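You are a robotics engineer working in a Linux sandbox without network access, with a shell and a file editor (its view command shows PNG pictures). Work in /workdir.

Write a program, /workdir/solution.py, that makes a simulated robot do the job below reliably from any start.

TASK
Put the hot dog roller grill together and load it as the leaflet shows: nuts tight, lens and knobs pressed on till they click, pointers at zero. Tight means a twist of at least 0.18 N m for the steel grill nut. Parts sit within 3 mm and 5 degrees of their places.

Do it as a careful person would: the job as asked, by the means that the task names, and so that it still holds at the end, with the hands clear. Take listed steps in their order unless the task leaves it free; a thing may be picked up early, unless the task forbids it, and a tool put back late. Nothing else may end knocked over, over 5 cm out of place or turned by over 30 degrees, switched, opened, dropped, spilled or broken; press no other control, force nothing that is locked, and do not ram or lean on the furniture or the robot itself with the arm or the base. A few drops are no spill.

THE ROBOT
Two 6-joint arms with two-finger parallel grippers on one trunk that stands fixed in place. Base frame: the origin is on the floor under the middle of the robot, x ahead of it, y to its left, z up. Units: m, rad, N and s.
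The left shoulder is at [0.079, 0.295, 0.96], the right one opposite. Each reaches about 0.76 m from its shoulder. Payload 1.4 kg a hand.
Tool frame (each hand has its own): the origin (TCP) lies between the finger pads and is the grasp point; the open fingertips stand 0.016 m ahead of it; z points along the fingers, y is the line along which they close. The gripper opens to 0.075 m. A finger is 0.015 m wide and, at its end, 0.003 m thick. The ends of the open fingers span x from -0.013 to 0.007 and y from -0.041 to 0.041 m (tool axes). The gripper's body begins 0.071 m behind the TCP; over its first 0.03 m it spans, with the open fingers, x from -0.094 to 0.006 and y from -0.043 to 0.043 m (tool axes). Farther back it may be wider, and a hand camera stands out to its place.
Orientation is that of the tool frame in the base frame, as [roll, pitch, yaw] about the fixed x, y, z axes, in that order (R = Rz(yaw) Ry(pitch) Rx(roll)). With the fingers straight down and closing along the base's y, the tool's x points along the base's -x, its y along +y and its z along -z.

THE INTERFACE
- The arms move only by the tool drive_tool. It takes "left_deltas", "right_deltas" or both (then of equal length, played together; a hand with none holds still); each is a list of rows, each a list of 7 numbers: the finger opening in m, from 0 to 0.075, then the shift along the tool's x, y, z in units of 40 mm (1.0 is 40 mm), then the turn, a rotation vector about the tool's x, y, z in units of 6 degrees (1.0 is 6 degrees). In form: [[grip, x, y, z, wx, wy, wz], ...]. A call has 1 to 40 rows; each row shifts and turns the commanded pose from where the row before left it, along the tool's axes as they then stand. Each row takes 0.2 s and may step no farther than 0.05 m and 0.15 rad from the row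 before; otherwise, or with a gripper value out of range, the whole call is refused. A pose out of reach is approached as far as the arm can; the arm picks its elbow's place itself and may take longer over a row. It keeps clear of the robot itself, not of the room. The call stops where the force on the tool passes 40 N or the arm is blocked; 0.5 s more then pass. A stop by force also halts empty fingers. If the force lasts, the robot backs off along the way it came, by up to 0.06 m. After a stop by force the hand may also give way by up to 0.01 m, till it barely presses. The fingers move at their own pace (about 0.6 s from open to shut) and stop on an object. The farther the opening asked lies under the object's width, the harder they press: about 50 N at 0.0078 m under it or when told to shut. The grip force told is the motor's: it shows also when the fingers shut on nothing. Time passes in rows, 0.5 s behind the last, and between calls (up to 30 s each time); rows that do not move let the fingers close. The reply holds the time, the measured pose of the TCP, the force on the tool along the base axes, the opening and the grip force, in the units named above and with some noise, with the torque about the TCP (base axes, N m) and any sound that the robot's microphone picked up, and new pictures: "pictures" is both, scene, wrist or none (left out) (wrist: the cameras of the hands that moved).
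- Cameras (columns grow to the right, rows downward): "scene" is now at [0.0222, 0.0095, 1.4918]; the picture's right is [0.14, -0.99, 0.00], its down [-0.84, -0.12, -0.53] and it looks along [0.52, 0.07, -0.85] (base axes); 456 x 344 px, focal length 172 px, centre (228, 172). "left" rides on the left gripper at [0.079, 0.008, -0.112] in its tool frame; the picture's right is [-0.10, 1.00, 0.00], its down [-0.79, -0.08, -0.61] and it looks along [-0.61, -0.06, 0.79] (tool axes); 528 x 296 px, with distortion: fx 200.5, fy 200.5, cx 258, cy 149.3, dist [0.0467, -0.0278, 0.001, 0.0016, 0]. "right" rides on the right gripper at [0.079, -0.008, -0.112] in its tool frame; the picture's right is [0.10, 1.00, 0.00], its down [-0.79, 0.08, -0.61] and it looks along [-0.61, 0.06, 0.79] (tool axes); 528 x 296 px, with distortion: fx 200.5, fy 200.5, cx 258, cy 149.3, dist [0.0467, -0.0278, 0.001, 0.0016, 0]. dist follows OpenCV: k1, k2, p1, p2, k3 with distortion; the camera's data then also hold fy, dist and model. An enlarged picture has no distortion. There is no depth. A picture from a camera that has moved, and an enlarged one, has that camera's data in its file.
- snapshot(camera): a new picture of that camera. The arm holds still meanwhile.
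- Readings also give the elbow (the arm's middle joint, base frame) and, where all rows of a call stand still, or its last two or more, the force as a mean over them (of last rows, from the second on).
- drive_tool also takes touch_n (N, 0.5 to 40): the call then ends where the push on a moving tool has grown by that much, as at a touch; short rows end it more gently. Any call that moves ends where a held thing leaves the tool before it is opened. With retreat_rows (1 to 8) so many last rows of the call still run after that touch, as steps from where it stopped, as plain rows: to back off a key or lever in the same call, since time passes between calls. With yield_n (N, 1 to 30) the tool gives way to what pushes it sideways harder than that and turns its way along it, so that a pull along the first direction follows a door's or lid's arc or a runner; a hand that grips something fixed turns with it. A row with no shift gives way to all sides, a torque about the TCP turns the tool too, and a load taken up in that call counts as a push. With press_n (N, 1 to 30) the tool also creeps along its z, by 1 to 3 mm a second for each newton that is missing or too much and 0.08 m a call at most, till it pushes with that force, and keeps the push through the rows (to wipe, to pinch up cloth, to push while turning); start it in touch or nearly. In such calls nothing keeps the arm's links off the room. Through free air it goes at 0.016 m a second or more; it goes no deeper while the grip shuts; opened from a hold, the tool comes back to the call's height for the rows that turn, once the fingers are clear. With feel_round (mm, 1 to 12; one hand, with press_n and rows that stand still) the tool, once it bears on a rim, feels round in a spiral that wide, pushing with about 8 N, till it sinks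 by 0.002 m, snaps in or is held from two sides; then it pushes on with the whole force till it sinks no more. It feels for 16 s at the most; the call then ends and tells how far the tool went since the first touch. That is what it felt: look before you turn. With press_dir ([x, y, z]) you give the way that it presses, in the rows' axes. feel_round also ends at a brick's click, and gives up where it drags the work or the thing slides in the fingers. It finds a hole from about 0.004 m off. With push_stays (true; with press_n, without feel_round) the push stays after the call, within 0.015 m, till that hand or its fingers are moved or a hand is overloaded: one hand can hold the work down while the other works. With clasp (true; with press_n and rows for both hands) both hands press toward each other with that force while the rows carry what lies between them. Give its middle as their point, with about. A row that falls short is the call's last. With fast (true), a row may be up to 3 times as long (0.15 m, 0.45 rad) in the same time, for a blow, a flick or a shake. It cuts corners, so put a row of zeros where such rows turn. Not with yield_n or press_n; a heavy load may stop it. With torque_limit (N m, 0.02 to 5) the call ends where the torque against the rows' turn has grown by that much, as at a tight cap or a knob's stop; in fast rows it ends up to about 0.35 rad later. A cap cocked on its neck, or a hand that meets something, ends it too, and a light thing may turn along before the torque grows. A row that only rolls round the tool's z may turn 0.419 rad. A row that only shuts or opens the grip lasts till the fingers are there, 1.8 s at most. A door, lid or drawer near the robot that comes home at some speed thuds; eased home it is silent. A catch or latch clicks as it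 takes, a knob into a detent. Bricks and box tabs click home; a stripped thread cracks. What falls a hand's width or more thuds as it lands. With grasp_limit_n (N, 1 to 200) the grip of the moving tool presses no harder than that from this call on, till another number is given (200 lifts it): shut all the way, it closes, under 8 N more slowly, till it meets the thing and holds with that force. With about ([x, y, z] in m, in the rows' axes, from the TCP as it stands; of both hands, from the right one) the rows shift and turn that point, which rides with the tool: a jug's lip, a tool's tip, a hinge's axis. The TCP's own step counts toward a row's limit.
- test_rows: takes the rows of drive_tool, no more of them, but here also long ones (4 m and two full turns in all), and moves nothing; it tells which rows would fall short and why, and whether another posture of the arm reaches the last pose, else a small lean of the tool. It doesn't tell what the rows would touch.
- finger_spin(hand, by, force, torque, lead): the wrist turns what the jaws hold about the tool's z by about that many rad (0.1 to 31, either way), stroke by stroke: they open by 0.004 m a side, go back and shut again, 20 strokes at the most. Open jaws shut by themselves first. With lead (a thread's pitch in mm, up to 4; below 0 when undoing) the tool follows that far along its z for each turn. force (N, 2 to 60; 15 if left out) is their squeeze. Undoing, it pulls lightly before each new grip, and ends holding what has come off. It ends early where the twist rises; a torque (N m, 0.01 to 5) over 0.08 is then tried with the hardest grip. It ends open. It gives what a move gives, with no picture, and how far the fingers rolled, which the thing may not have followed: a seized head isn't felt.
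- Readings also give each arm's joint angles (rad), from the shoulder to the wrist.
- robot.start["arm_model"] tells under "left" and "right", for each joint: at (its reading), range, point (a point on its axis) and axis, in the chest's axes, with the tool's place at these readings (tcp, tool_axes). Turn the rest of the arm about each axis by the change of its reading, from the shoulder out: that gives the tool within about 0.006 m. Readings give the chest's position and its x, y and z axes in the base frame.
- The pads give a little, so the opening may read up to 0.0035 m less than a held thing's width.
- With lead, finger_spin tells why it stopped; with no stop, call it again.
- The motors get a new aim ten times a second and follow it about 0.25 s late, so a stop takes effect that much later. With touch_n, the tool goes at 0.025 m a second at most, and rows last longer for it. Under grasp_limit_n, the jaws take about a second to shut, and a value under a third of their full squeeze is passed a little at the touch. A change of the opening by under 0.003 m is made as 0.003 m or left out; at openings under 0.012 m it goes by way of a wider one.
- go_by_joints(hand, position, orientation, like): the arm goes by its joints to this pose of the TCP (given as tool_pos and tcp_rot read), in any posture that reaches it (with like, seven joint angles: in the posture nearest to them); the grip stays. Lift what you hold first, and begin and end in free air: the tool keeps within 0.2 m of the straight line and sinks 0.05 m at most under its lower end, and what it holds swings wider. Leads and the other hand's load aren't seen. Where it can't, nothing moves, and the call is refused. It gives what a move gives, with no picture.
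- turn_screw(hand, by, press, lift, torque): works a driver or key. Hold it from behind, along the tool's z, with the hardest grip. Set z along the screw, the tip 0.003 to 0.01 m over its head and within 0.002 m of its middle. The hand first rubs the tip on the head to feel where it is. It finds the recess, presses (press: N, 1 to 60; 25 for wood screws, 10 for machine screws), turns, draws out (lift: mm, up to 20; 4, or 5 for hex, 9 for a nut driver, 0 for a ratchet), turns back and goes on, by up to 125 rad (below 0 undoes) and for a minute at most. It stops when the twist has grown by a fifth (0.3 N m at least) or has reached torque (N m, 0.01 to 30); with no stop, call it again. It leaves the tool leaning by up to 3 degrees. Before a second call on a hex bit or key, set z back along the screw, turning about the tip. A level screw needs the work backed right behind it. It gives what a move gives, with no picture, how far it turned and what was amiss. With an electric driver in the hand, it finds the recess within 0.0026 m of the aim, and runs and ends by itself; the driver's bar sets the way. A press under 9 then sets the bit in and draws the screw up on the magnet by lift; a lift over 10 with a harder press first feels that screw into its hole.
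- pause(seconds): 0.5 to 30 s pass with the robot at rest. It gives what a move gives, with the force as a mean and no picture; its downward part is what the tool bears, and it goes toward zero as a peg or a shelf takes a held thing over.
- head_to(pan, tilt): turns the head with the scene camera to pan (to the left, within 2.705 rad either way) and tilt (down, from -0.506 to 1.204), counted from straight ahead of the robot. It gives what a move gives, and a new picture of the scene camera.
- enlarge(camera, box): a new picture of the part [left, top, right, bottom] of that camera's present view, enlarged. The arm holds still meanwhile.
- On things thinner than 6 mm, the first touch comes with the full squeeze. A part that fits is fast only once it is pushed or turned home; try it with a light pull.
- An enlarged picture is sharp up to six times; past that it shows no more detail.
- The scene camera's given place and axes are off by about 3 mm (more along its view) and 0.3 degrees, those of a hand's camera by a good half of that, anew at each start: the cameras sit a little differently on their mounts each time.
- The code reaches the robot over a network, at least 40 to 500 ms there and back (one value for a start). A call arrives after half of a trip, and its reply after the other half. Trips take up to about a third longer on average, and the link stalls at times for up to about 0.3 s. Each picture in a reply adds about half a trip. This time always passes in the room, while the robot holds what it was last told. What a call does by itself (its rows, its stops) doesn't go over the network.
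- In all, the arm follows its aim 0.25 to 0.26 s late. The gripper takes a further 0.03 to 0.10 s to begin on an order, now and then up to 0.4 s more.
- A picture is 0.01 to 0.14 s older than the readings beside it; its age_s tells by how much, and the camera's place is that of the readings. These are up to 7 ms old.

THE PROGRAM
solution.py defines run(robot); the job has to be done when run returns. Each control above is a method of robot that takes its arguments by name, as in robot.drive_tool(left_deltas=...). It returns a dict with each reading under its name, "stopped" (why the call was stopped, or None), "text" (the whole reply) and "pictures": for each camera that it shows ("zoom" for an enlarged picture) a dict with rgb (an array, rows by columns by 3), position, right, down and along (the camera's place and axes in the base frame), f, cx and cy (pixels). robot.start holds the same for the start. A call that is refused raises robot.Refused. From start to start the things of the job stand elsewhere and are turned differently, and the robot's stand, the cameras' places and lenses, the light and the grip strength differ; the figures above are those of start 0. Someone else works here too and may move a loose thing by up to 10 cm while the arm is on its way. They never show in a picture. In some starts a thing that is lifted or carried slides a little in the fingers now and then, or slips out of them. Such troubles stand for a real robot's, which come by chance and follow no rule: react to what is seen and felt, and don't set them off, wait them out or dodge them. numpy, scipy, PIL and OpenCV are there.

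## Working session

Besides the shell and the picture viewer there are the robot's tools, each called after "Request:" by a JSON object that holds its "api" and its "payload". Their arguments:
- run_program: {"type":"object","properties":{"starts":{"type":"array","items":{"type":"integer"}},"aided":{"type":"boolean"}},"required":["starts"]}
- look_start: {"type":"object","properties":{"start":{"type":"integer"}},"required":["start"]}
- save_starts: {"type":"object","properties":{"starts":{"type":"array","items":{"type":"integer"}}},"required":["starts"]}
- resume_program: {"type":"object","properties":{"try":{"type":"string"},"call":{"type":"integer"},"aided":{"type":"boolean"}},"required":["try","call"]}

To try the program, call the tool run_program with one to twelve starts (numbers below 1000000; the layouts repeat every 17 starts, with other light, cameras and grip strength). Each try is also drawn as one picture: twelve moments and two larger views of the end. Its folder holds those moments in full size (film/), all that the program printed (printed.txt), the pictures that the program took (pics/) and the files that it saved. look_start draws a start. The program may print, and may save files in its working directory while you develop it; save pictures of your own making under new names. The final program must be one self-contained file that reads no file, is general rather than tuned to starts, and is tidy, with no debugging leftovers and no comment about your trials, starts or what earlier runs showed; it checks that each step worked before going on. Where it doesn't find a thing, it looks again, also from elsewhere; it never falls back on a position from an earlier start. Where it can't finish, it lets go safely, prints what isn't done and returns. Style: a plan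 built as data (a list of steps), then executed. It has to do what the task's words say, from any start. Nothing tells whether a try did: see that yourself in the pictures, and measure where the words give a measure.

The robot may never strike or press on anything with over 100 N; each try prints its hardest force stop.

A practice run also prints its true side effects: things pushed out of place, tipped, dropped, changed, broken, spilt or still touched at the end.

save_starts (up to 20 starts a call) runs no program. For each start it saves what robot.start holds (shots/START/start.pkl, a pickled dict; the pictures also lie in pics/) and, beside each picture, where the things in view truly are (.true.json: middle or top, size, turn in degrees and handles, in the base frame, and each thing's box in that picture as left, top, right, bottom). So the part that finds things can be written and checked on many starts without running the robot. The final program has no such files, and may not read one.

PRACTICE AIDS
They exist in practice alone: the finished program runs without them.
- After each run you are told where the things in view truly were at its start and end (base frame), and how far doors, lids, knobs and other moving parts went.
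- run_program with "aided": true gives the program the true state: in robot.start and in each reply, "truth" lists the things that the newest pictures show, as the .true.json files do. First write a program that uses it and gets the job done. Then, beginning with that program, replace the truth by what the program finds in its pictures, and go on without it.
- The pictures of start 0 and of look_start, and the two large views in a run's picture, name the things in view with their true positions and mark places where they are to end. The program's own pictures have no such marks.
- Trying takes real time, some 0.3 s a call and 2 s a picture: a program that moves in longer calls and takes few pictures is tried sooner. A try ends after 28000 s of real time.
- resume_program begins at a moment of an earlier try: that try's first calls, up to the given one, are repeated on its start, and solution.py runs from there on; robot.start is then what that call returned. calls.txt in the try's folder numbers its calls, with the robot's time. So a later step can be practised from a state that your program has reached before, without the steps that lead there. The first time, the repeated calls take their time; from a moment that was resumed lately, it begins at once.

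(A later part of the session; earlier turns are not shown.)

```bash
cd /workdir; cat src/i_scene.py
```

```text
# ---------------------------------------------------------------- the scene

NEIGHBOURS = neighbours_shape()


@dataclass(eq=False)
class Thing:
    kind: Kind
    T: np.ndarray
    doubt: np.ndarray  # covariance of T
    placed: bool = False
    astray: bool = False  # it lies on the grill, but not as it should
    fast: bool = False  # it has snapped onto its post
    misses: int = 0  # how often a hand has not found it where it seemed to be
    blocks: int = 0  # how often it has not gone into its place
    slides: int = 0  # how often it has had to be slid
    unsure: bool = False  # it may have fallen over, and no hand has had a close look yet

    def fallen(self):
        return bool(self.kind.falls) and self.T[2, 2] < UPRIGHT

    def opening(self):
        """The opening (mm) at which the fingers come down around it."""
        return self.kind.width + (5 if self.astray else 2 * self.kind.play)


class Scene:
    """Where everything is believed to be."""

    def __init__(self, grill, leaflet):
        self.grill, self.leaflet, self.things = grill, leaflet, []
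        self.mistakes, self.vain = [], []  # where things were wrongly seen; poses at which a hand has failed
        self.fixtures = [(LEAFLET, leaflet), (NEIGHBOURS, leaflet)]
        self.daring = 0  # by how many mm a plan may cut into the margins around the hand

    def loose(self, kind):
        """The things of a kind that are still to be placed; one that is astray or fallen comes before all others."""
        things = [thing for thing in self.things if thing.kind is kind and not thing.placed]
        return [thing for thing in things if thing.astray] or [thing for thing in things if thing.fallen()] or things

    def stands(self, kind):
        """The places in which things of a kind were laid out."""
        return [T for shape, T in self.fixtures if shape is kind.stand]

    def move_grill(self, T):
        for thing in self.things:
            if thing.placed or thing.astray:
                thing.T = T @ inv(self.grill) @ thing.T
        self.grill = T

    def solids(self, but=()):
        things = [(thing.kind.shape, thing.T) for thing in self.things if thing not in but]
        return [(GRILL, self.grill), *self.fixtures, *things]

    def screens(self, but=(), margin=0.5 * MM):
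        """All that stands on the table and may hide something, except for the given things and shapes."""
        return [(shape, T, margin) for shape, T in self.solids(but) if shape not in but]

    @contextmanager
    def supposing(self, thing, T, *shapes):
        """For a while, the thing lies at T and further shapes are in the way."""
        before = thing.T, self.fixtures
        thing.T, self.fixtures = T, self.fixtures + [(shape, np.eye(4)) for shape in shapes]
        try:
            yield
        finally:
            thing.T, self.fixtures = before

    def gap(self, points, most, but=()):
        """For each set of points, its least distance from the table and from all that stands on it."""
        flat = points.reshape(-1, 3)
        gaps = np.minimum(flat[:, 2] - TABLE_Z + MM, most)
        for shape, T in self.solids(but):
            corners = apply(T, np.concatenate(shape.corners))
            near = np.flatnonzero(flat[:, 2] < corners[:, 2].max() + most)
            gaps[near] = np.minimum(gaps[near], shape.gap(apply(inv(T), flat[near]), most))
        return gaps.reshape(points.shape[:-1]).min(axis=-1, initial=most)

    def room(self, thing, poses, most):
        """The room beside a thing at each of many poses on the table."""
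        return self.gap(apply(shifted(poses, most * EZ), thing.kind.shape.surface()), most, [thing])

    def clearance(self, arm, q, opening, most=0.008, but=()):
        """The room around the arm and what it holds, at each set of joint readings."""
        elbow, wrist, tool = (arm.base(arm.x) @ T for T in links(arm.side, q + arm.x[arm.JOINTS] + arm.x[arm.PLAY]))
        parts = [(apply(tool, finger_points(opening)), 0), (apply(tool, body_points(opening)), 0.008),
                 (np.linspace(elbow[:, :3, 3], wrist[:, :3, 3], 6, axis=1), 0.045)]
        if arm.held and arm.held not in but:
            parts.append((apply(tool @ arm.in_hand(), arm.held.kind.shape.surface()), 0))
        return np.min([self.gap(points, most + bulk, [arm.held, *but]) - bulk for points, bulk in parts], axis=0)

    def opening_for(self, arm, q, thing):
        """The widest of the openings at which the fingers around a thing have the most room."""
        openings = (thing.kind.width + np.linspace(5, 2 * thing.kind.play, 6)) * MM
        rooms = np.array([self.clearance(arm, q[None], opening, 0.003, [thing])[0] for opening in openings])
        return openings[rooms > rooms.max() - 0.5 * MM][-1]

    def spots(self, kind=None):
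        """Points on the table, 3 mm apart, where nothing known is in the way of a thing of the kind."""
        x, y = np.arange(-0.338, 0.19, 0.003), np.arange(-0.53, 0.53, 0.003)
        spots = apply(self.leaflet, np.c_[tuple(grid(x, y, [0]))])
        for shape, T in self.solids()[:3] + [(GUARD.stand, T) for T in self.stands(GUARD) if kind is not GUARD]:
            spots = spots[shape.gap(apply(inv(T), spots + 0.02 * EZ), 0.01) > 0.005]
        for T in self.mistakes:
            spots = spots[norm((spots - T[:3, 3])[:, :2]) > 0.008]
        for thing in self.things:
            spots = spots[~covered(thing.kind, thing.T, spots)]
        return spots

    def perches(self):
        """Points on top of the grill and of what it carries, 3 mm apart."""
        x, y, z = grid(np.arange(-102, 103, 3), np.arange(-126, 127, 3), np.arange(120, DECK_Z, -3))
        balls = apply(self.grill, np.c_[x, y, z] * MM).reshape(-1, len(np.unique(z)), 3)
        landed = (self.gap(balls[:, :, None], 0.008) < 0.007).argmax(axis=1)
        return balls[np.arange(len(balls)), landed] - 0.005 * EZ

    def places(self, thing, near):
        """Poses on the table, around a point, at which a thing would lie clear of all else."""
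        x, y, yaw = grid(*[np.arange(-0.18, 0.181, 0.015)] * 2, np.arange(0, thing.kind.period or 1, 15) * DEG)
        places = at(x + near[0], y + near[1], TABLE_Z + thing.kind.lie()[2, 3]) @ turn(EZ, yaw)
        places = places[(inv(self.leaflet) @ places)[:, 0, 3] > thing.kind.face[0] * MM - 0.34]
        corners = apply(shifted(places, 0.008 * EZ), np.concatenate(thing.kind.shape.corners)[:8])
        places = places[self.gap(corners, 0.008, [thing]) > 0.006]
        return places[self.room(thing, places, 0.008) > 0.006]


# ---------------------------------------------------------------- planning

def route(scene, arm, goal):
    """A way in joint space to the goal that draws the arm up and in as far as it needs to stay clear."""
    ends = np.array([arm.q, goal])
    drawn_in = (READY - ends) * (0, 1, 1, 1, 1, 0)
    best = None
    for shares in itertools.product((0, 0.2, 0.45, 0.8), repeat=2):
        if best and sum(shares) > best[0]:
            continue
        path = np.array([ends[0], *(ends + drawn_in * np.array(shares)[:, None]), ends[1]])
        q = np.concatenate([np.linspace(a, b, n, endpoint=False) for a, b, n in zip(path, path[1:], (4, 22, 4))])
        tools = forward(arm.side, np.r_[ends, q])[:, :3, 3]
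        wanted = np.minimum(0.035, 0.004 + 0.3 * norm(tools[2:, None] - tools[:2]).min(axis=1))
        short = (wanted - scene.clearance(arm, q, max(arm.opening, arm.width), 0.035)).clip(0)
        cost = sum(shares) + ((short / 0.005) ** 2).sum()
        if not best or cost < best[0]:
            best = cost, path[1:]
    return best[1]


def rate_tools(scene, arm, tools, opening, lift, but=(), least=4, brushing=np.inf):
    """The cost of bringing the open hand down to each of many poses; infinite out of reach.

    The arm has to have least mm of its range left; brushing is the cost of a finger's touching something.
    """
    flat = tools.reshape(-1, 4, 4)
    q, room = arm.solve(flat)
    room = np.minimum(room, arm.solve(shifted(flat, lift * MM * EZ))[1] + 0.003) / MM
    costs = np.full(len(flat), np.inf)
    rows = np.flatnonzero(room > least)
    rows = rows[off_body(arm.side, q[rows])]
    for part in np.array_split(rows, len(rows) // 300 + 1) if len(rows) else ():
        clear = scene.clearance(arm, q[part], opening * MM, but=but) / MM
        costs[part] = 0.1 * (6 - clear).clip(0) ** 2 + 25 / room[part]
        costs[part] += np.where(clear > 0.3 - scene.daring, 0, brushing)
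        costs[part] += ((q[part, 2] - Arm.TIGHT_BEND).clip(0) / (6 * DEG)) ** 2
        for vain in scene.vain:
            costs[part] += 7 * np.exp(-norm(offset(vain, flat[part]) / np.repeat((0.02, 25 * DEG), 3)) ** 2)
    return costs.reshape(tools.shape[:-2])


def lean(tools):
    """How far (degrees) the line between the fingers is from level."""
    return np.abs(np.arcsin(tools[..., 2, 1].clip(-1, 1))) / DEG


def cheapest(tools, costs):
    """For each hold (the last axis of costs), its best pose of the tool and the cost of that."""
    tools, costs = tools.reshape(-1, *tools.shape[-3:]), costs.reshape(-1, costs.shape[-1])
    best = costs.argmin(axis=0), np.arange(costs.shape[1])
    return tools[best], costs[best]


def rate_drops(scene, arm, thing, home, holds, **limits):
    """For each hold, the best pose of the tool with the thing at home, and its cost."""
    kind, held = thing.kind, arm.held
    tools = home @ kind.twins[:, None] @ holds
    with scene.supposing(thing, home):
        arm.held = None
        costs = rate_tools(scene, arm, tools, kind.width + 5, kind.entry + 8, **limits)
        arm.held = held
    return cheapest(tools, costs + (lean(tools) / 25) ** 2)


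def rate_picks(scene, arm, thing, holds):
    """For each hold, the best pose of the tool on the thing where it lies, and its cost."""
    kind = thing.kind
    pads = pose(p=apply(holds, [(0, 0, 0.01)])[:, 0])
    gripped = thing.T @ kind.twins[:, None, None] @ pads @ kind.twists[:, None] @ inv(pads)
    tools = gripped @ holds
    costs = rate_tools(scene, arm, tools, thing.opening(), 20, brushing=10 if thing.astray else np.inf)
    costs += (lean(tools) / 20) ** 2
    costs += (norm(offset(np.eye(4), kind.twists))[:, None] / (15 * DEG)) ** 2
    twisted = np.isfinite(costs) & (norm(offset(np.eye(4), kind.twists)) > DEG)[:, None]
    costs[twisted] += np.where(scene.room(thing, gripped[twisted], 5 * MM) > 0, 0, np.inf)
    return cheapest(tools, costs)


def short_of_middle(holds):
    """How far each hold lies from the middle of the thing, toward the side from which the hand comes."""
    return np.einsum("ij,ij->i", holds[:, :3, 3], unit(holds[:, :3, 0] * (1, 1, 0)))


def rate_holds(holds):
    """Holds near the middle of a thing and from above are the surer ones."""
    return (short_of_middle(holds) / 0.04) ** 2 + (np.arccos(-holds[:, 2, 2]) / (35 * DEG)) ** 2


@dataclass
class Choice:
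    """The holds among which an arm may choose, and what each costs."""
    arm: Arm
    holds: np.ndarray
    costs: np.ndarray

    def best(self, count, outer=False):
        """The cheapest holds; with outer, those that leave room for a second hand come first."""
        order = np.argsort(self.costs - 100 * outer * short_of_middle(self.holds))
        order = order[:min(count, np.isfinite(self.costs).sum())]
        return Choice(self.arm, self.holds[order], self.costs[order])

    def reach(self, kind, poses):
        """For each pose of a thing, the room that is left in the arm's range at the easiest of the holds."""
        return np.array([self.arm.solve(T @ kind.twins[:, None] @ self.holds)[1].max() for T in poses])


@dataclass
class Grasp:
    arm: Arm
    thing: Thing
    hold: np.ndarray
    tool: np.ndarray
    cost: float


@dataclass
class Relay:
    """One hand takes a thing as it can and brings it to a place, where the next takes it as it should."""
    first: Grasp
    tool: np.ndarray
    second: Choice
    in_air: bool
    cost: float


@dataclass
class Pull:
    """A shut fingertip comes down at the tool pose start and draws a thing along by the shift way, to the pose end."""
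    arm: Arm
    thing: Thing
    start: np.ndarray
    way: np.ndarray
    push: float
    end: np.ndarray
    cost: float


def least(plans):
    """The cheapest of the plans that can be carried out, or None."""
    return min([plan for plan in plans if plan and np.isfinite(plan.cost)], key=lambda plan: plan.cost, default=None)


def final_holds(scene, arm, thing, home):
    """The holds with which an arm can put a thing at home."""
    holds = thing.kind.holds
    return Choice(arm, holds, rate_holds(holds) + rate_drops(scene, arm, thing, home, holds)[1]).best(160)


def plan_grasp(scene, thing, choice):
    if not len(choice.holds):
        return None
    tools, costs = rate_picks(scene, choice.arm, thing, choice.holds)
    i = (costs + choice.costs).argmin()
    return least([Grasp(choice.arm, thing, choice.holds[i], tools[i], costs[i] + choice.costs[i])])


def plan_relay(scene, giver, thing, second, in_air):
    """The best way to set a thing down elsewhere on the table, or to pass it from hand to hand in the air."""
    kind = thing.kind
    if not len(second.holds) or (giver is second.arm if in_air else kind.stand):
        return None
    first = Choice(giver, kind.holds, rate_picks(scene, giver, thing, kind.holds)[1] + rate_holds(kind.holds))
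    first, taker = first.best(12 if in_air else 40, in_air), second.best(20, in_air)
    if not len(first.holds):
        return None
    x, y, yaw = grid((0.34, 0.4), (-0.06, 0, 0.06), (-20, 0, 20))
    places = at(x, y, TABLE_Z + 0.18) @ turn(EZ, (90 + yaw) * DEG) if in_air else scene.places(thing, thing.T[:, 3])
    reach = np.minimum(first.reach(kind, places), taker.reach(kind, places))
    order = np.argsort(norm(places[:, :2, 3] - thing.T[:2, 3]) - 15 * np.minimum(reach, 0.03))
    relays = []
    for place in places[order[reach[order] > 0.004][:40]]:
        tools, costs = rate_drops(scene, giver, thing, place, first.holds)
        for i in np.argsort(costs + first.costs)[:4 if in_air else 1]:
            if np.isfinite(costs[i]):
                hand = [arm_shape(giver.side, inverse(giver.side, tools[i])[0], kind.width * MM)] * in_air
                with scene.supposing(thing, place, *hand):
                    grasp = plan_grasp(scene, thing, taker)
                if grasp:
                    grasp, cost = plan_grasp(scene, thing, Choice(giver, first.holds[[i]], first.costs[[i]])), grasp.cost
                    relays.append(Relay(grasp, tools[i], second, in_air, first.costs[i] + costs[i] + cost))
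        if len(relays) > 11:
            break
    return least(relays)


def rate_upright_tools(scene, arm, thing, poses, holds):
    """For each hold, the best pose of the tool, from above, on a thing at any of the poses; and its cost."""
    tools, most_lean = poses[:, None] @ holds, 35 if on_grill(poses[0]) else 5
    costs, fair = np.full(tools.shape[:2], np.inf), (lean(tools) < most_lean) & (tools[..., 2, 2] < -0.55)
    costs[fair] = rate_tools(scene, arm, tools[fair], thing.opening(), 20, [thing])
    return cheapest(tools, costs + 1.5 * (lean(tools) / most_lean) ** 2 + (1 + tools[..., 2, 2]) ** 2 * 10)


def turnings(scene, arm, thing, lies):
    """For each lie, the best way to take a fallen thing and to set it down so nearby, or None."""
    angle, depth = grid(np.arange(-180, 180, 5), (0, 3, 6))
    holds = at(z=thing.kind.waist * MM) @ turn(EY, angle * DEG) @ FINGERS_DOWN @ at(z=(depth - TIP_Z) * MM)
    picks, costs = rate_upright_tools(scene, arm, thing, thing.T @ ALL_ROUND, holds)
    able = np.isfinite(costs)
    holds, picks, costs = holds[able], picks[able], (costs + (6 - depth) / 3)[able]
    places = scene.places(thing, thing.T[:, 3])
    places = places[np.argsort(norm(places[:, :2, 3] - thing.T[:2, 3]) - 20 * scene.room(thing, places, 0.02))[:90:15]]
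    for lie in lies if len(holds) and len(places) else ():
        poses = (places[:, None] @ at(z=MM) @ lie).reshape(-1, 4, 4)
        drops, more = rate_upright_tools(scene, arm, thing, np.r_[poses, poses @ turn(EZ, np.pi)], holds)
        i = (costs + more).argmin()
        yield least([Relay(Grasp(arm, thing, holds[i], picks[i], 0), drops[i], None, False, costs[i] + more[i])])


def plan_righting(scene, arms, thing):
    """The best way to stand a fallen thing up; or else to lay it so that it can be, or to move its neighbour away."""
    def stand_up():
        lies = [ALL_ROUND[::2] @ thing.kind.lie(askew) for askew in (0, 10, 20, 30)]
        relays = [replace(relay, cost=relay.cost + 3 * i) for arm in arms
                  for i, relay in enumerate(turnings(scene, arm, thing, lies)) if relay]
        return least(relays)

    def on_side():
        lies = ALL_ROUND[::3, None] @ [thing.kind.lie(angle) for angle in (90, 100)]
        relays = [relay for arm in arms for relay in turnings(scene, arm, thing, lies) if relay]
        for relay in sorted(relays, key=lambda relay: relay.cost):
            with scene.supposing(thing, relay.tool @ inv(relay.first.hold)):
                if stand_up():
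                    return relay
        return None

    def make_room():
        near = [other for other in scene.things if other.kind.falls and not (other.placed or other.fallen())
                and norm(offset(other.T, thing.T)[:2]) < 0.05]
        return least(relay for other in near for arm in arms
                     for relay in turnings(scene, arm, other, [ALL_ROUND[::3] @ other.kind.lie()]))

    return stand_up() or on_side() or make_room()


def fingertip_poses(arm, point, tilts, turns):
    """Poses of the shut hand, tilted away from the shoulder, with its lowest corner on a point; and their costs."""
    side, tilt, roll = grid((-25, 0, 25), tilts, turns)
    toward = np.arctan2(*(point - shoulder(arm.side))[1::-1])
    tools = turn(EZ, toward + side * DEG) @ FINGERS_DOWN @ turn(EY, -tilt * DEG) @ turn(EZ, roll * DEG)
    corners = apply(tools, finger_points(0)[:20])
    lowest = corners[np.arange(len(tools)), corners[..., 2].argmin(axis=1)]
    return shifted(tools, point - lowest), (tilt / 45) ** 4 + (side / 40) ** 2


def drawn(T, catch, way, radius):
    """The poses that a thing passes as it slides on the table, caught at a point of its own and drawn along way."""
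    poses, step = [T], way / 8
    for _ in range(8):
        r = T[:3, :3] @ catch
        shift = (radius ** 2 * step + (r @ step) * r) / (radius ** 2 + r @ r)
        T = nudged(T, np.r_[shift, np.cross(r, shift) / radius ** 2])
        poses.append(T)
    return np.array(poses)


def ways_to_draw(arm, thing):
    """Where a fingertip comes down, its way, how hard it presses on top (0 at an edge) and the poses that result."""
    kind, radius = thing.kind, 0.62 * np.hypot(*thing.kind.face[:2]) * MM
    for (*catch, x, y), slant, far in itertools.product(kind.catches, (-15, 0, 15), (0.02, 0.035, 0.05, 0.07, 0.1)):
        point, inward = apply(thing.T, catch), thing.T[:3, :3] @ (x, y, 0)
        way = far * apply(turn(EZ, slant * DEG), inward if x or y else unit((shoulder(arm.side) - point) * (1, 1, 0)))
        poses = drawn(thing.T, np.multiply(catch, (1, 1, 0)), way, radius)
        if not (x or y):
            yield point, way, 4, poses
        elif poses[-1, :3, :3] @ (x, y, 0) @ way > np.cos(30 * DEG) * far:
            yield point - 0.01 * unit(way), way + 0.008 * unit(way), 0, poses


def plan_pull(scene, arm, thing, final):
    """The pull after which a thing is best to take, or else the one that brings it nearest."""
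    kind, options, pulls = thing.kind, [], []
    anyhow = Choice(arm, kind.holds, rate_holds(kind.holds) + 10)
    tilted = Choice(arm, kind.holds, np.abs(np.arccos(-kind.holds[:, 2, 2]) - 35 * DEG)).best(30)

    def ease(T):
        return np.mean([min(choice.reach(kind, [T])[0], 0.025) for choice in (final, tilted) if len(choice.holds)])

    for point, way, push, poses in ways_to_draw(arm, thing):
        options.append((10 * norm(way) + 3 * push - 150 * ease(poses[-1]), point, way, push, poses))
    for cost, point, way, push, poses in sorted(options, key=lambda option: option[0]):
        room = scene.room(thing, poses[1:], 5 * MM).min()
        if room < min(MM, scene.room(thing, poses[:1], 5 * MM)[0]):
            continue
        turns = (-60, -45, -30, 30, 45, 60) if push else (-90, -60, 0, 60, 90)
        tools, costs = fingertip_poses(arm, point, np.arange(20, 66, 5), turns)
        for shift in (0 * way, way):
            costs = costs + rate_tools(scene, arm, shifted(tools, shift), 0, 15, [thing]) / 2
        if np.isfinite(costs.min()):
            with scene.supposing(thing, poses[-1]):
                grasp = plan_grasp(scene, thing, final) or plan_grasp(scene, thing, anyhow)
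            cost += costs.min() - room / (3 * MM) + (grasp.cost if grasp else 40) / 2
            if grasp or ease(poses[-1]) > ease(thing.T) + 5 * MM:
                pulls.append(Pull(arm, thing, tools[costs.argmin()], way, push, poses[-1], cost))
        if len(pulls) == 16:
            break
    return least(pulls)


def plan_fetch(scene, arms, things, home, lenience):
    """The next thing to do to get one of the things into a hand that can put it at home."""
    if things[0].fallen():
        return plan_righting(scene, arms, things[0])
    finals = [final_holds(scene, arm, things[0], home) for arm in arms]
    allowed = min(final.costs.min(initial=np.inf) for final in finals) + lenience
    grasp = least(plan_grasp(scene, thing, final) for thing in things for final in finals)
    if grasp and (grasp.cost < allowed + 8 or things[0].astray):
        return grasp
    ways = list(itertools.product(things, arms, finals))
    relay = least(plan_relay(scene, arm, thing, final, False) for thing, arm, final in ways)
    if not relay and not grasp:
        relay = least(plan_relay(scene, arm, thing, final, True) for thing, arm, final in ways)
    if things[0].astray or relay and relay.cost < allowed + 20:
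        return relay
    return least(plan_pull(scene, arm, thing, final) for thing, arm, final in ways if arm is final.arm) or grasp or relay


def plan_press(scene, arm, thing, top):
    """The pose at which an arm's shut fingertips best press on the top of a thing."""
    tools, costs = fingertip_poses(arm, top, (15, 20, 25), [0])
    costs = costs * 10 + rate_tools(scene, arm, tools, 0, 20, [thing]) + 3 * (not arm.calibrated)
    return Grasp(arm, thing, None, tools[costs.argmin()], costs.min() + norm(arm.tool()[:3, 3] - top))


def plan_strokes(scene, arm, nut):
    """The longest clockwise stroke about a nut's axis that the hand can make, as poses of the tool."""
    tilt, yaw = np.arange(10, 41, 5), np.arange(56, -57, -8)
    toward = np.arctan2(*(nut.T[:3, 3] - shoulder(arm.side))[1::-1]) / DEG
    tools = at(*nut.T[:3, 3]) @ pinch((0, 0, 12), toward + yaw, tilt[:, None], 5)
    able = np.isfinite(rate_tools(scene, arm, tools, 50, 10, [nut], 9))
    runs = [list(run) for row in zip(tools, able) for ok, run in itertools.groupby(zip(*row), lambda p: p[1]) if ok]
    return np.array([tool for tool, _ in max(runs, key=len, default=[])])
```

```bash
cd /workdir; cat src/g_arm.py; cat src/k_plan.py; cat pm.sh
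```

```text
# ---------------------------------------------------------------- an arm, and what is known of its true pose

class Trouble(Exception):
    """A step went wrong in a way that another try may mend."""


class Replan(Trouble):
    """A thing lies too far from where it was thought to be for the planned move."""


class Arm:
    """Moves one arm. A Kalman filter keeps the errors of its readings, of its camera's seat and of its grasp."""

    JOINTS, PLAY, BASE, MOUNT, GRIP = (slice(i, i + 6) for i in range(0, 30, 6))
    PLAY_SPREAD = np.array([0.1, 0.12, 0.15, 0.2, 0.2, 0.2]) * DEG
    BACKLASH = 0.12 * DEG
    LEAST_BEND = 0.25  # with a straighter elbow the arm doesn't hold its pose
    SWAYING_BEND = 50 * DEG  # with a straighter elbow it sways after a move
    TIGHT_BEND = 145 * DEG  # with the elbow bent further, the hand may be in the shoulder's way
    MOST_LEAD = np.repeat((0.015, 2 * DEG), 3)

    def __init__(self, robot, side):
        self.robot, self.side = robot, side
        self.x, self.P = np.zeros(30), np.zeros((30, 30))
        self.P[self.JOINTS, self.JOINTS] = np.diag(np.array([0.8, 1.2, 1.5, 2.5, 2.5, 2.5]) * DEG) ** 2
        self.P[self.PLAY, self.PLAY] = np.diag(self.PLAY_SPREAD) ** 2
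        self.P[self.BASE, self.BASE] = spread((12, 5, 5), 0.6)
        self.P[self.MOUNT, self.MOUNT] = spread(2.2, 0.25)
        self.reading = self.aim = self.read(robot.start)
        self.q, self.lash, self.lead = inverse(side, self.reading)[0], 0.0, np.zeros(6)
        self.sounds, self.adrift = "", False
        self.note(robot.start)
        self.wide = View(robot.start["pictures"][side])
        self.mount = inv(self.reading) @ self.wide.camera
        self.opening, self.held, self.grip, self.calibrated = 0.075, None, np.eye(4), False

    # -- what it knows

    def read(self, reply):
        return pose(Rotation.from_euler("xyz", reply[self.side + "_tcp_rot"]).as_matrix(),
                    reply[self.side + "_tool_pos"])

    def note(self, reply):
        """Take in the readings of a reply."""
        self.reply, self.reading = reply, self.read(reply)
        self.width, self.squeeze = (reply[self.side + key] for key in ("_gripper_width", "_gripper_force"))
        self.joints = list(reply[self.side + "_joint angles"])
        self.sounds += str(reply.get("heard", ""))
        self.force, self.moment = (np.array(reply[self.side + key]) for key in ("_contact_force", "_moment"))
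        q = inverse(self.side, self.reading)[0]
        self.lash = np.clip(self.lash - (q[0] - self.q[0]), -self.BACKLASH, self.BACKLASH)
        kept = np.exp(-0.015 - norm(q - self.q) / (60 * DEG))
        scale = np.ones(30)
        scale[self.PLAY] = kept
        self.q, self.x, self.P = q, self.x * scale, self.P * np.outer(scale, scale)
        self.P[self.PLAY, self.PLAY] += np.diag(self.PLAY_SPREAD) ** 2 * (1 - kept ** 2)

    def base(self, x):
        return nudged(at(*shoulder(self.side)), x[..., self.BASE]) @ at(*-shoulder(self.side))

    def tool(self, x=None):
        x = self.x if x is None else x
        q = self.q + x[..., self.JOINTS] + x[..., self.PLAY] + self.lash * np.eye(6)[0]
        return self.base(x) @ forward(self.side, q)

    def camera(self, x=None):
        x = self.x if x is None else x
        return self.tool(x) @ nudged(self.mount, x[..., self.MOUNT])

    def in_hand(self, x=None):
        return nudged(self.grip, (self.x if x is None else x)[..., self.GRIP])

    def load(self, x=None):
        return self.tool(x) @ self.in_hand(x)

    def shape(self):
        return Shape().add(arm_shape(self.side, self.q + self.x[self.JOINTS], self.width), self.base(self.x))

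    def set_grip(self, grip, covariance):
        self.grip, self.x[self.GRIP], self.P[self.GRIP], self.P[:, self.GRIP] = grip, 0, 0, 0
        self.P[self.GRIP, self.GRIP] = covariance

    def solve(self, T):
        """The readings of the joints at which the tool truly lies at T, and the room left in the arm's range."""
        q, true_room = inverse(self.side, inv(self.base(self.x)) @ T)
        q = q - self.x[self.JOINTS] - self.x[self.PLAY]
        stretch = (UPPER_ARM + FOREARM) * (1 - np.cos((q[..., 2] - ELBOW_ZERO).clip(0) / 2))
        room = np.minimum(stretch, 0.1 * np.minimum(q - JOINT_MIN, JOINT_MAX - q).min(axis=-1))
        return q, np.minimum(room, true_room)

    # -- what it sees

    def view(self, points, most=4.0):
        self.wide.camera = self.camera()
        reply = self.robot.enlarge(camera=self.side, box=zoom_box(self.wide, points, most))
        return View(reply["pictures"]["zoom"], self.camera())

    def twist_about(self, point):
        """The torque on the tool about the upright through a point."""
        return (self.moment + np.cross(self.tool()[:3, 3] - point, self.force))[2]

    def observe(self, shape, place, views, slack, screens=(), least=0.4, riding=True, **search):
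        """Fit a shape whose pose is place(state) to views, and learn from where it lies. Returns the fit or None."""
        start, camera = self.x.copy(), self.camera()

        def seen(x):
            x = x + np.r_[np.zeros((1, 30)), 1e-6 * np.eye(30)]
            T = np.broadcast_to(camera @ inv(self.camera(x)) @ place(x) if riding else place(x), (31, 4, 4))
            H = offset(T[0], T[1:]).T / 1e-6
            return T[0], H, H @ self.P @ H.T + slack

        prior, H, S = seen(start)
        fit = locate(shape, prior, S, views, screens, **search)
        if fit.share < least or fit.count < 8:
            return None
        for _ in range(3):
            T, H, S = seen(self.x)
            gain = self.P @ H.T @ np.linalg.inv(S)
            self.x = start + gain @ (offset(T, fit.T) + H @ (self.x - start))
        self.P = self.P - gain @ (S - np.linalg.inv(np.linalg.inv(fit.covariance) + 1e-3 * np.linalg.inv(S))) @ gain.T
        if riding:
            fit.T = self.camera() @ inv(camera) @ fit.T
            for view in views:
                view.camera = self.camera()
        return fit

    # -- how it moves

    def drive(self, aims, **options):
        """Send the aim through the given poses. Raises Trouble where the robot stops or the load is gone."""
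        poses = [self.aim]
        for aim in aims:
            way = offset(poses[-1], aim)
            count = int(max(norm(way[:3]) / 0.045, norm(way[3:]) / 0.145)) + 1
            poses += list(nudged(poses[-1], np.outer(np.arange(1, count + 1) / count, way)))
        for i in range(0, len(poses) - 1, 40):
            part = np.array(poses[i:i + 41])
            steps = offset(np.eye(4), inv(part[:-1]) @ part[1:]) / np.repeat((0.04, 6 * DEG), 3)
            rows = np.c_[np.full(len(steps), self.opening), steps].tolist()
            self.note(self.robot.drive_tool(**{self.side + "_deltas": rows}, **options))
            self.aim = part[-1]
            if self.reply["stopped"]:
                self.aim, self.lead, self.adrift = self.reading, np.zeros(6), True
                raise Trouble(self.reply["stopped"])
            if self.held and not self.grips(self.held.kind):
                raise Trouble(f"the {self.held.kind.name} is loose in the fingers")
        self.come_to_rest()

    def come_to_rest(self):
        """Wait until a nearly stretched arm has stopped swaying."""
        for _ in range(4 if self.q[2] < self.SWAYING_BEND else 0):
            before = self.reading
            self.note(self.robot.pause(seconds=0.7))
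            if norm(offset(before, self.reading)[:3]) < 0.7 * MM:
                return

    def heard_snap(self):
        return "snap" in self.sounds or "click" in self.sounds

    def grips(self, kind):
        return max(0.8, kind.width - 5) < self.width / MM < kind.width + 4 and self.squeeze > 1

    def swing(self, path, pace=0.025):
        """Go through the given joint angles, starting and ending gently."""
        path = np.array([inverse(self.side, self.aim)[0], *[q + self.give(q) for q in path]])
        fine = np.concatenate([np.linspace(a, b, 30) for a, b in zip(path, path[1:])])
        poses = forward(self.side, fine)
        steps = offset(poses[:-1], poses[1:])
        run = np.r_[0, np.cumsum(np.maximum(norm(steps[:, :3]) / pace, norm(steps[:, 3:]) / (4 * pace)) + 1e-9)]
        speeds = np.arange(int(run[-1]) + 5) + 1.0
        speeds = np.minimum(3, np.minimum(speeds, speeds[::-1]))
        marks = np.cumsum(speeds) / speeds.sum() * run[-1]
        self.lead = np.zeros(6)
        self.drive(forward(self.side, np.array([np.interp(marks, run, joint) for joint in fine.T]).T))
        miss = offset(self.reading, self.aim)
        if self.adrift or norm(miss[:3]) > 0.012 or norm(miss[3:]) > 2 * DEG:
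            self.realign()
        if norm(offset(self.reading, self.aim)[:3]) > 0.04:
            self.adrift = True
            raise Trouble(f"the {self.side} arm doesn't get where it should")

    def realign(self):
        """Tell the robot the aim outright: drive sends only steps, and the robot's sum of them may have come to differ."""
        angles = Rotation.from_matrix(self.aim[:3, :3]).as_euler("xyz")
        with suppress(self.robot.Refused):
            self.note(self.robot.go_by_joints(hand=self.side, position=self.aim[:3, 3].tolist(),
                                              orientation=angles.tolist(), like=self.joints))
            self.adrift = False
            self.come_to_rest()

    def aim_for(self, T, push=(0, 0, 0)):
        """The aim that brings the tool to T, bears its load and presses with push, as the joints are soft."""
        q = self.solve(T)[0]
        ahead = q[0] - self.q[0] - self.lash
        q[0] += self.BACKLASH * np.sign(ahead) if abs(ahead) > 0.03 * DEG else -self.lash
        give = self.give(q, np.r_[push, 0, 0, 0])
        q = inverse(self.side, nudged(forward(self.side, q), self.lead), self.LEAST_BEND)[0] + give
        return forward(self.side, np.clip(q, JOINT_MIN, JOINT_MAX))

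    def give(self, q, wrench=np.zeros(6)):
        """How far the joints give way to the load and to a force and torque that the tool exerts."""
        if self.held:
            lift = self.held.kind.weight * EZ
            wrench = wrench + np.r_[lift, np.cross(forward(self.side, q)[:3, :3] @ self.in_hand()[:3, 3], lift)]
        return jacobian(self.side, q).T @ wrench / JOINT_STIFFNESS

    def move(self, T, pace=0.012, push=(0, 0, 0)):
        """Take the tool straight to T. Returns the nudge by which it misses T."""
        way = offset(self.aim, self.aim_for(T, push))
        count = int(max(norm(way[:3]) / pace, norm(way[3:]) / (5 * pace))) + 1
        self.drive(nudged(self.aim, np.outer(np.arange(1, count + 1) / count, way)))
        return offset(self.tool(), T)

    def follow(self, opening, poses, push=(0, 0, 0), **options):
        """Set the fingers, then take the tool through the poses. Returns the nudge by which it misses the last."""
        self.opening = opening
        self.drive([self.aim, *[self.aim_for(T, push) for T in poses]], **options)
        return offset(self.tool(), poses[-1])

    def above(self, T, height):
        """The pose of the tool that high over T, drawn in toward the shoulder where the arm is too short for it."""
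        T = shifted(T, height * unit(EZ - T[2, 1] * T[:3, 1]))
        inward = unit((shoulder(self.side) - T[:3, 3]) * (1, 1, 0))
        return shifted(T, np.clip(0.004 - self.solve(T)[1], 0, 0.3 * height) * inward)

    def settle(self, T, sideways=1.0, upward=1.5, turned=0.6, tries=6):
        """Take the tool to T and correct it until it rests there within so many mm and degrees."""
        for _ in range(tries):
            miss = self.move(T)
            if norm(miss[:2]) < sideways * MM and abs(miss[2]) < upward * MM and norm(miss[3:]) < turned * DEG:
                return True
            self.correct(miss)
        return False

    def correct(self, miss, gain=0.7):
        """Let the aim lead by more, where the tool falls short of its goal."""
        self.lead = (self.lead + gain * miss.clip(-0.012, 0.012)).clip(-self.MOST_LEAD, self.MOST_LEAD)

    def relax(self):
        """Stop pushing: aim at where the tool is."""
        self.lead = np.zeros(6)
        way = offset(self.aim, forward(self.side, self.q + self.give(self.q)))
        self.drive(nudged(self.aim, np.outer((0.3, 0.6, 0.85, 1), way)))

    def jaws(self, opening, **options):
        self.opening = float(np.clip(opening, 0, 0.075))
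        self.drive(self.aim[None], **options)


# ---------------------------------------------------------------- the plan

@dataclass
class Step:
    """Put a part of a kind at a place in the grill's frame (mm, degrees), and fasten it."""
    name: str
    kind: Kind
    place: tuple
    fasten: str = ""  # the method of Job that fastens it
    drop: float = 0  # how far over its place it is aimed at


def make_plan():
    sides = ("left", 1), ("right", -1)
    return [
        Step("drip pan", PAN, (BED_X, 0, DECK_Z, 90)),
        *[Step(f"roller {i + 1}", ROLLER, (x, 0, AXLE_Z, 90)) for i, x in enumerate(SLOT_XS[::-1])],
        *[Step(f"{side} axle cover", COVER, (BED_X, j * STUD_Y, WALL_Z, 0)) for side, j in sides],
        *[Step(f"{side} nut", NUT, (BED_X, j * STUD_Y, WALL_Z + COVER_HEIGHT, 0), "tighten") for side, j in sides],
        Step("lens", LENS, (SHAFT_X, 0, DECK_Z, 0), "press"),
        *[Step(f"{side} knob", KNOB, (SHAFT_X, j * SHAFT_Y, DECK_Z, 0), "press") for side, j in sides],
        Step("splash guard", GUARD, (BRACKET_X, 0, DECK_Z + 2, 90)),
        *[Step(f"wiener {i + 1}", WIENER, (x - 15, 0, 90.7, 90), "centre", 5) for i, x in enumerate(SLOT_XS[:0:-1])],
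    ]


def run(robot):
    job, plan = Job(robot), make_plan()
    try:
        job.survey()
        while plan:
            job.carry_out(plan[0])
            plan.pop(0)
        print("The grill is put together and loaded.")
    except job.mishaps as trouble:
        print(f"Stopped: {trouble}. Not done: {', '.join(step.name for step in plan)}.")
    finally:
        job.withdraw()


# parallel mock
export OMP_NUM_THREADS=1 OPENBLAS_NUM_THREADS=1; sh mklib.sh; echo "$@" | tr ' ' '\n' | timeout 560 xargs -P2 -n1 python3 mock.py 2>&1 | sort -n
```

```bash
cd /workdir; cat src/f_kinds.py; cat mock_more.py | head -120
```

```text
# ---------------------------------------------------------------- the kinds of parts, and finding them

TABLE_Z = 0.74
UPRIGHT = np.cos(30 * DEG)
GRILL, LEAFLET = grill_shape(), leaflet_shape()

# Brightness, green to red and blue to red: of the table, and the ranges of the parts as multiples of that.
TABLE_COLOUR = 185, 0.76, 0.48
BLACK = (0.05, 0.62), (0.95, 1.5), (1.17, 2.6)
STEEL = (0.55, 2.0), (0.9, 1.5), (1.15, 2.3)
MEAT = (0.85, 2.0), (0.4, 0.82), (0.1, 0.8)
AMBER = (0.95, 2.0), (0.68, 1.25), (0.0, 0.75)


def pinches(xs, y, z, depth, tilts, yaws=(0,)):
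    """Grasps at points along a part's x, with the fingers depth below z (mm, degrees)."""
    x, yaw, tilt = grid(xs, yaws, tilts)
    return pinch((x, y, z), yaw, tilt, depth)


def rolls(angles):
    return (turn(EZ, [[0], [np.pi]]) @ turn(EX, np.asarray(angles) * DEG)).reshape(-1, 4, 4)


def twists(yaws, leans):
    yaw, lean = grid(yaws, leans)
    return turn(EZ, yaw * DEG) @ turn(EX, lean * DEG)


def catches(length, width, outward, top=()):
    """Points (x, y, z) where a fingertip can catch a rectangle, and the way (x, y) that it then moves them, if fixed."""
    sides = [(x * length, j * width, 6, 0, j) for x in np.arange(-0.8, 0.9, 0.2) for j in SIGNS]
    ends = [(j * length, y * width, 6, j, 0) for y in ((-0.6, 0, 0.6) if width > 30 else [0]) for j in SIGNS]
    tops = [(x * length, 0, z, 0, 0) for x in np.linspace(-0.72, 0.72, 5) for z in top]
    return np.array(sides + ends + tops) * (MM, MM, MM, outward, outward)


@dataclass(eq=False)
class Kind:
    """A kind of part. Sizes are in mm, angles in degrees, forces in N."""
    name: str
    count: int
    shape: Shape
    colour: tuple
    face: tuple  # half the length and width of the face that shows from above, and its height
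    period: float  # the turn about the upright after which it looks the same; 0 if it is round
    holds: np.ndarray  # poses of the tool on it
    twins: np.ndarray  # turns that leave it the same
    width: float  # between the fingers
    play: float  # room between each finger and the part as they come
    entry: float  # how high over its place it first meets the grill; 0 if it is let go over its place
    weight: float
    proud: float = 0  # how high over its place it rests until it is fastened
    shallower: float = 0  # how much higher the fingers have to take it on the grill
    squeeze: float = 200
    plain: float = 0.52  # the least share of its edges that a picture of it shows
    slack: float = 0  # how far it can slide either way along its length, between the grill's walls
    leeway: float = 2.8  # how far off its place it may seem to be, once it is put there
    stand: Shape = None  # what it is laid out on
    rest: float = 0  # height of its origin over the table, as it is laid out
    twists: np.ndarray = field(default_factory=lambda: np.eye(4)[None])  # turns that closing fingers may give it
    catches: np.ndarray = ()
    falls: tuple = ()  # the angles by which a small round part may come to lie tipped over
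    waist: float = 0  # the height at which the fingers then take it

    def lie(self, angle=0):
        """Its pose as it rests on level ground at the origin, tipped by the angle."""
        T = turn(EY, angle * DEG) @ at(z=-self.waist * MM)
        return pose(T[:3, :3], (T[0, 3], 0, T[2, 3] - apply(T, np.concatenate(self.shape.corners))[:, 2].min()))


TILTS = np.r_[-30:10:10, 10:46:5]
ALL_ROUND = turn(EZ, np.arange(0, 360, 10) * DEG)
PAN = Kind("drip pan", 1, pan_shape(), BLACK, face=(86, 65, 16), period=180,
           holds=np.r_[pinches(np.arange(-75, 76, 15), -64.25, 16, 9.5, TILTS, (0, 180)),
                       turn(EZ, 90 * DEG) @ pinches(np.arange(-54, 55, 18), -85.25, 16, 9.5, TILTS, (0, 180))],
           twins=rolls([0]), width=2, play=10, entry=40, weight=1.4, shallower=3.5, plain=0.46, slack=4,
           leeway=5, twists=twists((0, -12, 12), (0, 8, 16)), catches=catches(84, 63, 1))
ROLLER = Kind("roller", 5, roller_shape(), STEEL, face=(88, 11, 0), period=180,
              holds=pinches((-32, -24), 0, 0, 7, TILTS), twins=rolls(np.arange(-48, 49, 6)), width=22, play=7,
              entry=17, weight=1.3, plain=0.36, stand=rack_shape(), rest=20)
COVER = Kind("axle cover", 2, cover_shape(), BLACK, face=(76, 20, 8), period=180,
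             holds=pinches(np.arange(-68, 65, 8), 0, 12, 8.5, TILTS), twins=rolls([0]), width=40, play=16, entry=26,
             weight=0.8, twists=twists(np.arange(-30, 31, 6), [0]), catches=catches(76, 20, -1, [COVER_HEIGHT]))
NUT = Kind("nut", 2, nut_shape(), STEEL, face=(14, 14, 15), period=0, holds=pinches([0], 0, 12, 6, TILTS),
           twins=ALL_ROUND, width=29.5, play=7, entry=14, weight=0.4, proud=6, plain=0.42, leeway=4,
           falls=(45, 90, 180), waist=12)
LENS = Kind("lens", 1, lens_shape(), AMBER, face=(10, 10, 9), period=0, holds=pinches([0], 0, 6, 2.5, TILTS),
            twins=ALL_ROUND, width=21, play=7, entry=9, weight=0.05, proud=1, falls=(115, 180), waist=6)
KNOB = Kind("knob", 2, knob_shape(), BLACK, face=(15, 15, 12), period=0,
            holds=pinches([0], 0, 12, 7, TILTS, np.arange(0, 360, 10)), twins=np.eye(4)[None], width=29.5, play=7,
            entry=12, weight=0.15, proud=1.5, plain=0.45, falls=(90, 180), waist=11)
GUARD = Kind("splash guard", 1, guard_shape(), STEEL, face=(90, 4, 71), period=180,
             holds=pinches(np.arange(-70, 71, 10), 0, 76, 13, TILTS), twins=rolls([0]), width=6, play=12, entry=30,
             weight=1.0, plain=0.36, stand=holder_shape(), rest=4)
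WIENER = Kind("wiener", 4, wiener_shape(), MEAT, face=(73, 10, 0), period=180,
              holds=pinches((-40, -20, -10), 0, 0, 4, TILTS), twins=rolls(np.arange(-42, 43, 6)), width=20, play=6,
              entry=0, weight=0.45, squeeze=4, plain=0.4, stand=tray_shape(), rest=16)
KINDS = PAN, WIENER, COVER, ROLLER, NUT, KNOB, LENS, GUARD


def nearest_twin(kind, T, near):
    """Among the poses at which a thing looks as it does at T, the nearest to another pose."""
    return T @ kind.twins[norm(offset(T @ kind.twins, near)[:, 3:]).argmin()]


def colour_mask(view, colour):
    rgb = cv2.blur(view.rgb, (3, 3)).astype(np.float32) + 1
    traits = np.dstack([rgb[..., 0], rgb[..., 1] / rgb[..., 0], rgb[..., 2] / rgb[..., 0]])
    wood = (rgb[..., 0] > 90) & (np.abs(traits - TABLE_COLOUR)[..., 1:] < 0.11).all(axis=2)
    low, high = np.array(colour).T * np.median(np.r_[traits[wood], [TABLE_COLOUR]], axis=0)
    mask = ((traits > low) & (traits < high)).all(axis=2).astype(np.float32)
    return cv2.GaussianBlur(cv2.dilate(mask, np.ones((5, 5))), (0, 0), 2)


def propose(kind, view, spots, screens):
    """For each spot that it may rest on, the pose at which the kind's colour and edges fit best, and how well."""
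    mask = colour_mask(view, kind.colour)
    length, width, height = kind.face
    tops = spots[::2] + (kind.rest + height) * MM * EZ
    for pixel in view.project(tops[view.hidden(tops, screens)]).astype(int).tolist():
        cv2.circle(mask, pixel, 4, 0.4, -1)
    face = np.c_[tuple(grid(np.linspace(-0.8, 0.8, 5) * (length - 3), np.array([-0.5, 0.5]) * width, [height]))] * MM

    def tint(poses, probes):
        u, v = np.clip(np.rint(view.project(apply(poses, probes))), 0, view.size - 1).astype(int).T
        return mask[v, u].mean(axis=0)

    poses = shifted(pose(p=spots), kind.rest * MM * EZ)
    poses = poses[tint(poses, face * (10 / length, 1, 1)) > 0.35]
    blocks = np.unique(poses[:, :2, 3] // 0.15, axis=0, return_inverse=True)[1].ravel()
    turns = turn(EZ, np.arange(0, kind.period or 1, 3) * DEG)
    scores = np.zeros((len(turns), len(poses)))
    for score, T in zip(scores, turns):
        tints = tint(poses @ T, face)
        for block in np.unique(blocks[tints > 0.48]):
            chosen = (blocks == block) & (tints > 0.48)
            edges = rate_poses(kind.shape, poses[chosen] @ T, [view], reach=3, spacing=length / 6)
            score[chosen] = edges * np.sqrt(tints[chosen])
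    return poses @ turns[scores.argmax(axis=0)], scores.max(axis=0)


def covered(kind, T, spots):
    """Which spots on the table lie under a thing of this kind at T, or close to it."""
    return (np.abs(apply(inv(level(T, 0)), spots)[:, :2]) < np.add(kind.face[:2], 14) * MM).all(axis=1)


def pointing(kind, view, T):
    """The turn about its own axis that takes a knob at T to where its pointer shows. Other things need none."""
    if kind is not KNOB or T[2, 2] < UPRIGHT:
        return np.eye(4)
    angles = np.arange(360) * DEG
    bar = np.c_[tuple(grid(np.arange(5, 11.6, 0.5), (-0.8, 0, 0.8), [22.1]))] * MM
    bright = view.sample(view.image[..., 0], view.project(apply(T @ turn(EZ, angles), bar))).mean(axis=1)
    if bright.max() < np.median(bright) + 45:
        return np.eye(4)
    weights = (2 * bright - bright.max() - np.median(bright)).clip(0) * (np.cos(angles - angles[bright.argmax()]) > 0.9)
    return turn(EZ, np.angle(weights @ np.exp(1j * angles)))


def search(kind, view, spots, screens, count, stands=()):
    """The poses of up to count things of the kind at some of the spots. Those in a row or a known stand are likelier."""
    poses, scores = propose(kind, view, spots, screens)
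    found = []
    for _ in range(count + 7 if kind.stand else count + 4):
        if np.any(scores > 0.2):
            T, score = poses[scores.argmax()], scores.max()
            scores[covered(kind, T, poses[:, :3, 3])] = 0
            fit = locate(kind.shape, T, resting(kind, T, 4, 2), [view], screens, samples=600)
            shown = np.clip((fit.count - 4) / (0.6 * kind.face[0]), 0, 1)
            found.append((fit.share * shown * score ** 0.5, fit.T @ pointing(kind, view, fit.T)))
    if kind.stand:
        row, apart = stands or [T for rating, T in found if rating > 0.2], 0.3 if count > 1 else 0.04
        mates = [sum(in_row(T, other) for other in row) for _, T in found]
        found = [(rating + (0.08 if n > 0.7 * max(mates) else -apart), T) for (rating, T), n in zip(found, mates)]
    return [T for rating, T in sorted(found, key=lambda f: -f[0])[:count] if rating > (0.28 if kind.period else 0.38)]


def novelties(view, before, spots, screens):
    """The few spots at which something small stands out from the table in a view, but not in an earlier one."""
    now, then = (np.log(cv2.GaussianBlur(v.rgb.astype(np.float32), (0, 0), 1) + 20) for v in (view, before))
    changed = norm(now - then - np.median(now - then, axis=(0, 1)))
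    odd = norm(now - np.log(cv2.medianBlur(view.rgb, 61) + 20.0))
    mask = cv2.GaussianBlur((np.minimum(changed, odd) / 0.4).clip(0, 1).astype(np.float32), (0, 0), 9)
    spots, found = spots[::3], []
    u, v = view.project(spots + 0.012 * EZ).clip(0, view.size - 1).astype(int).T
    scores = mask[v, u] * ~view.hidden(spots + 0.012 * EZ, screens)
    while scores.max() > 0.25 and len(found) < 5:
        found.append(spots[scores.argmax()])
        scores[norm(spots - found[-1]) < 0.035] = 0
    return found


def find_lie(kind, spot, views, screens):
    """The best fit, in edges and colour, to close views of a small thing near a spot, upright or fallen over."""
    masks, fits = [colour_mask(view, kind.colour) for view in views], []
    for _ in range(2):
        for angle in (0, 30, 60, 90, 120, 150, 180) if on_grill(at(*spot)) else (0, *kind.falls):
            for T in at(*spot) @ ALL_ROUND[::3 if angle % 180 else 36] @ kind.lie(angle):
                fit = locate(kind.shape, T, resting(kind, T, 7, 4), views, screens, samples=600)
                middle = padded(apply(fit.T, kind.waist * MM * EZ), 0.005)
                tint = np.mean([view.sample(mask, view.project(middle)) for view, mask in zip(views, masks)])
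                fits.append(replace(fit, share=fit.share * min(fit.count / 100, 1) * min(tint / 0.2, 1)))
        best = max(fits, key=lambda fit: fit.share)
        spot = foot(kind, best.T)
    return best


def foot(kind, T):
    """The point under the middle of a small thing, as high as what it lies on."""
    lowest = apply(T, np.concatenate(kind.shape.corners))[:, 2].min()
    return np.r_[apply(T, kind.waist * MM * EZ)[:2], lowest if on_grill(T) else TABLE_Z]


def in_row(T, other):
    """Whether two long things lie side by side, as in one stand."""
    between = inv(T) @ other
    return abs(between[0, 3]) < 0.018 and abs(between[1, 3]) < 0.215 and abs(between[1, 0]) < 0.09


def on_grill(T):
    """Whether a thing at T lies too high for the table or its stand."""
    return T[2, 3] > TABLE_Z + 0.036


def resting(kind, T, shift_mm, turn_deg):
    """Covariance of the pose of a thing that lies on the table, in its stand, or anyhow on the grill."""
    if on_grill(T):
        return spread(shift_mm, 3.5 * turn_deg)
    if kind.falls and abs(T[2, 2]) < UPRIGHT:
        return spread((shift_mm, shift_mm, 1.2), (4, 4, 4 * turn_deg))
    turns = 2.5 if kind is GUARD else 0.3, 0.3, turn_deg if kind.period else 0.01
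    return spread((shift_mm, shift_mm, 0.4), turns, T)


S.refind=lambda job,thing:None
S.which=lambda r:START
S.hsnap=lambda *a:None
_d=Robot.drive_tool
def drive_tool(s,**k):
    r=_d(s,**k); r['left_gripper_force']=r['right_gripper_force']=50; return r
Robot.drive_tool=drive_tool; Robot.shut=0.04
```

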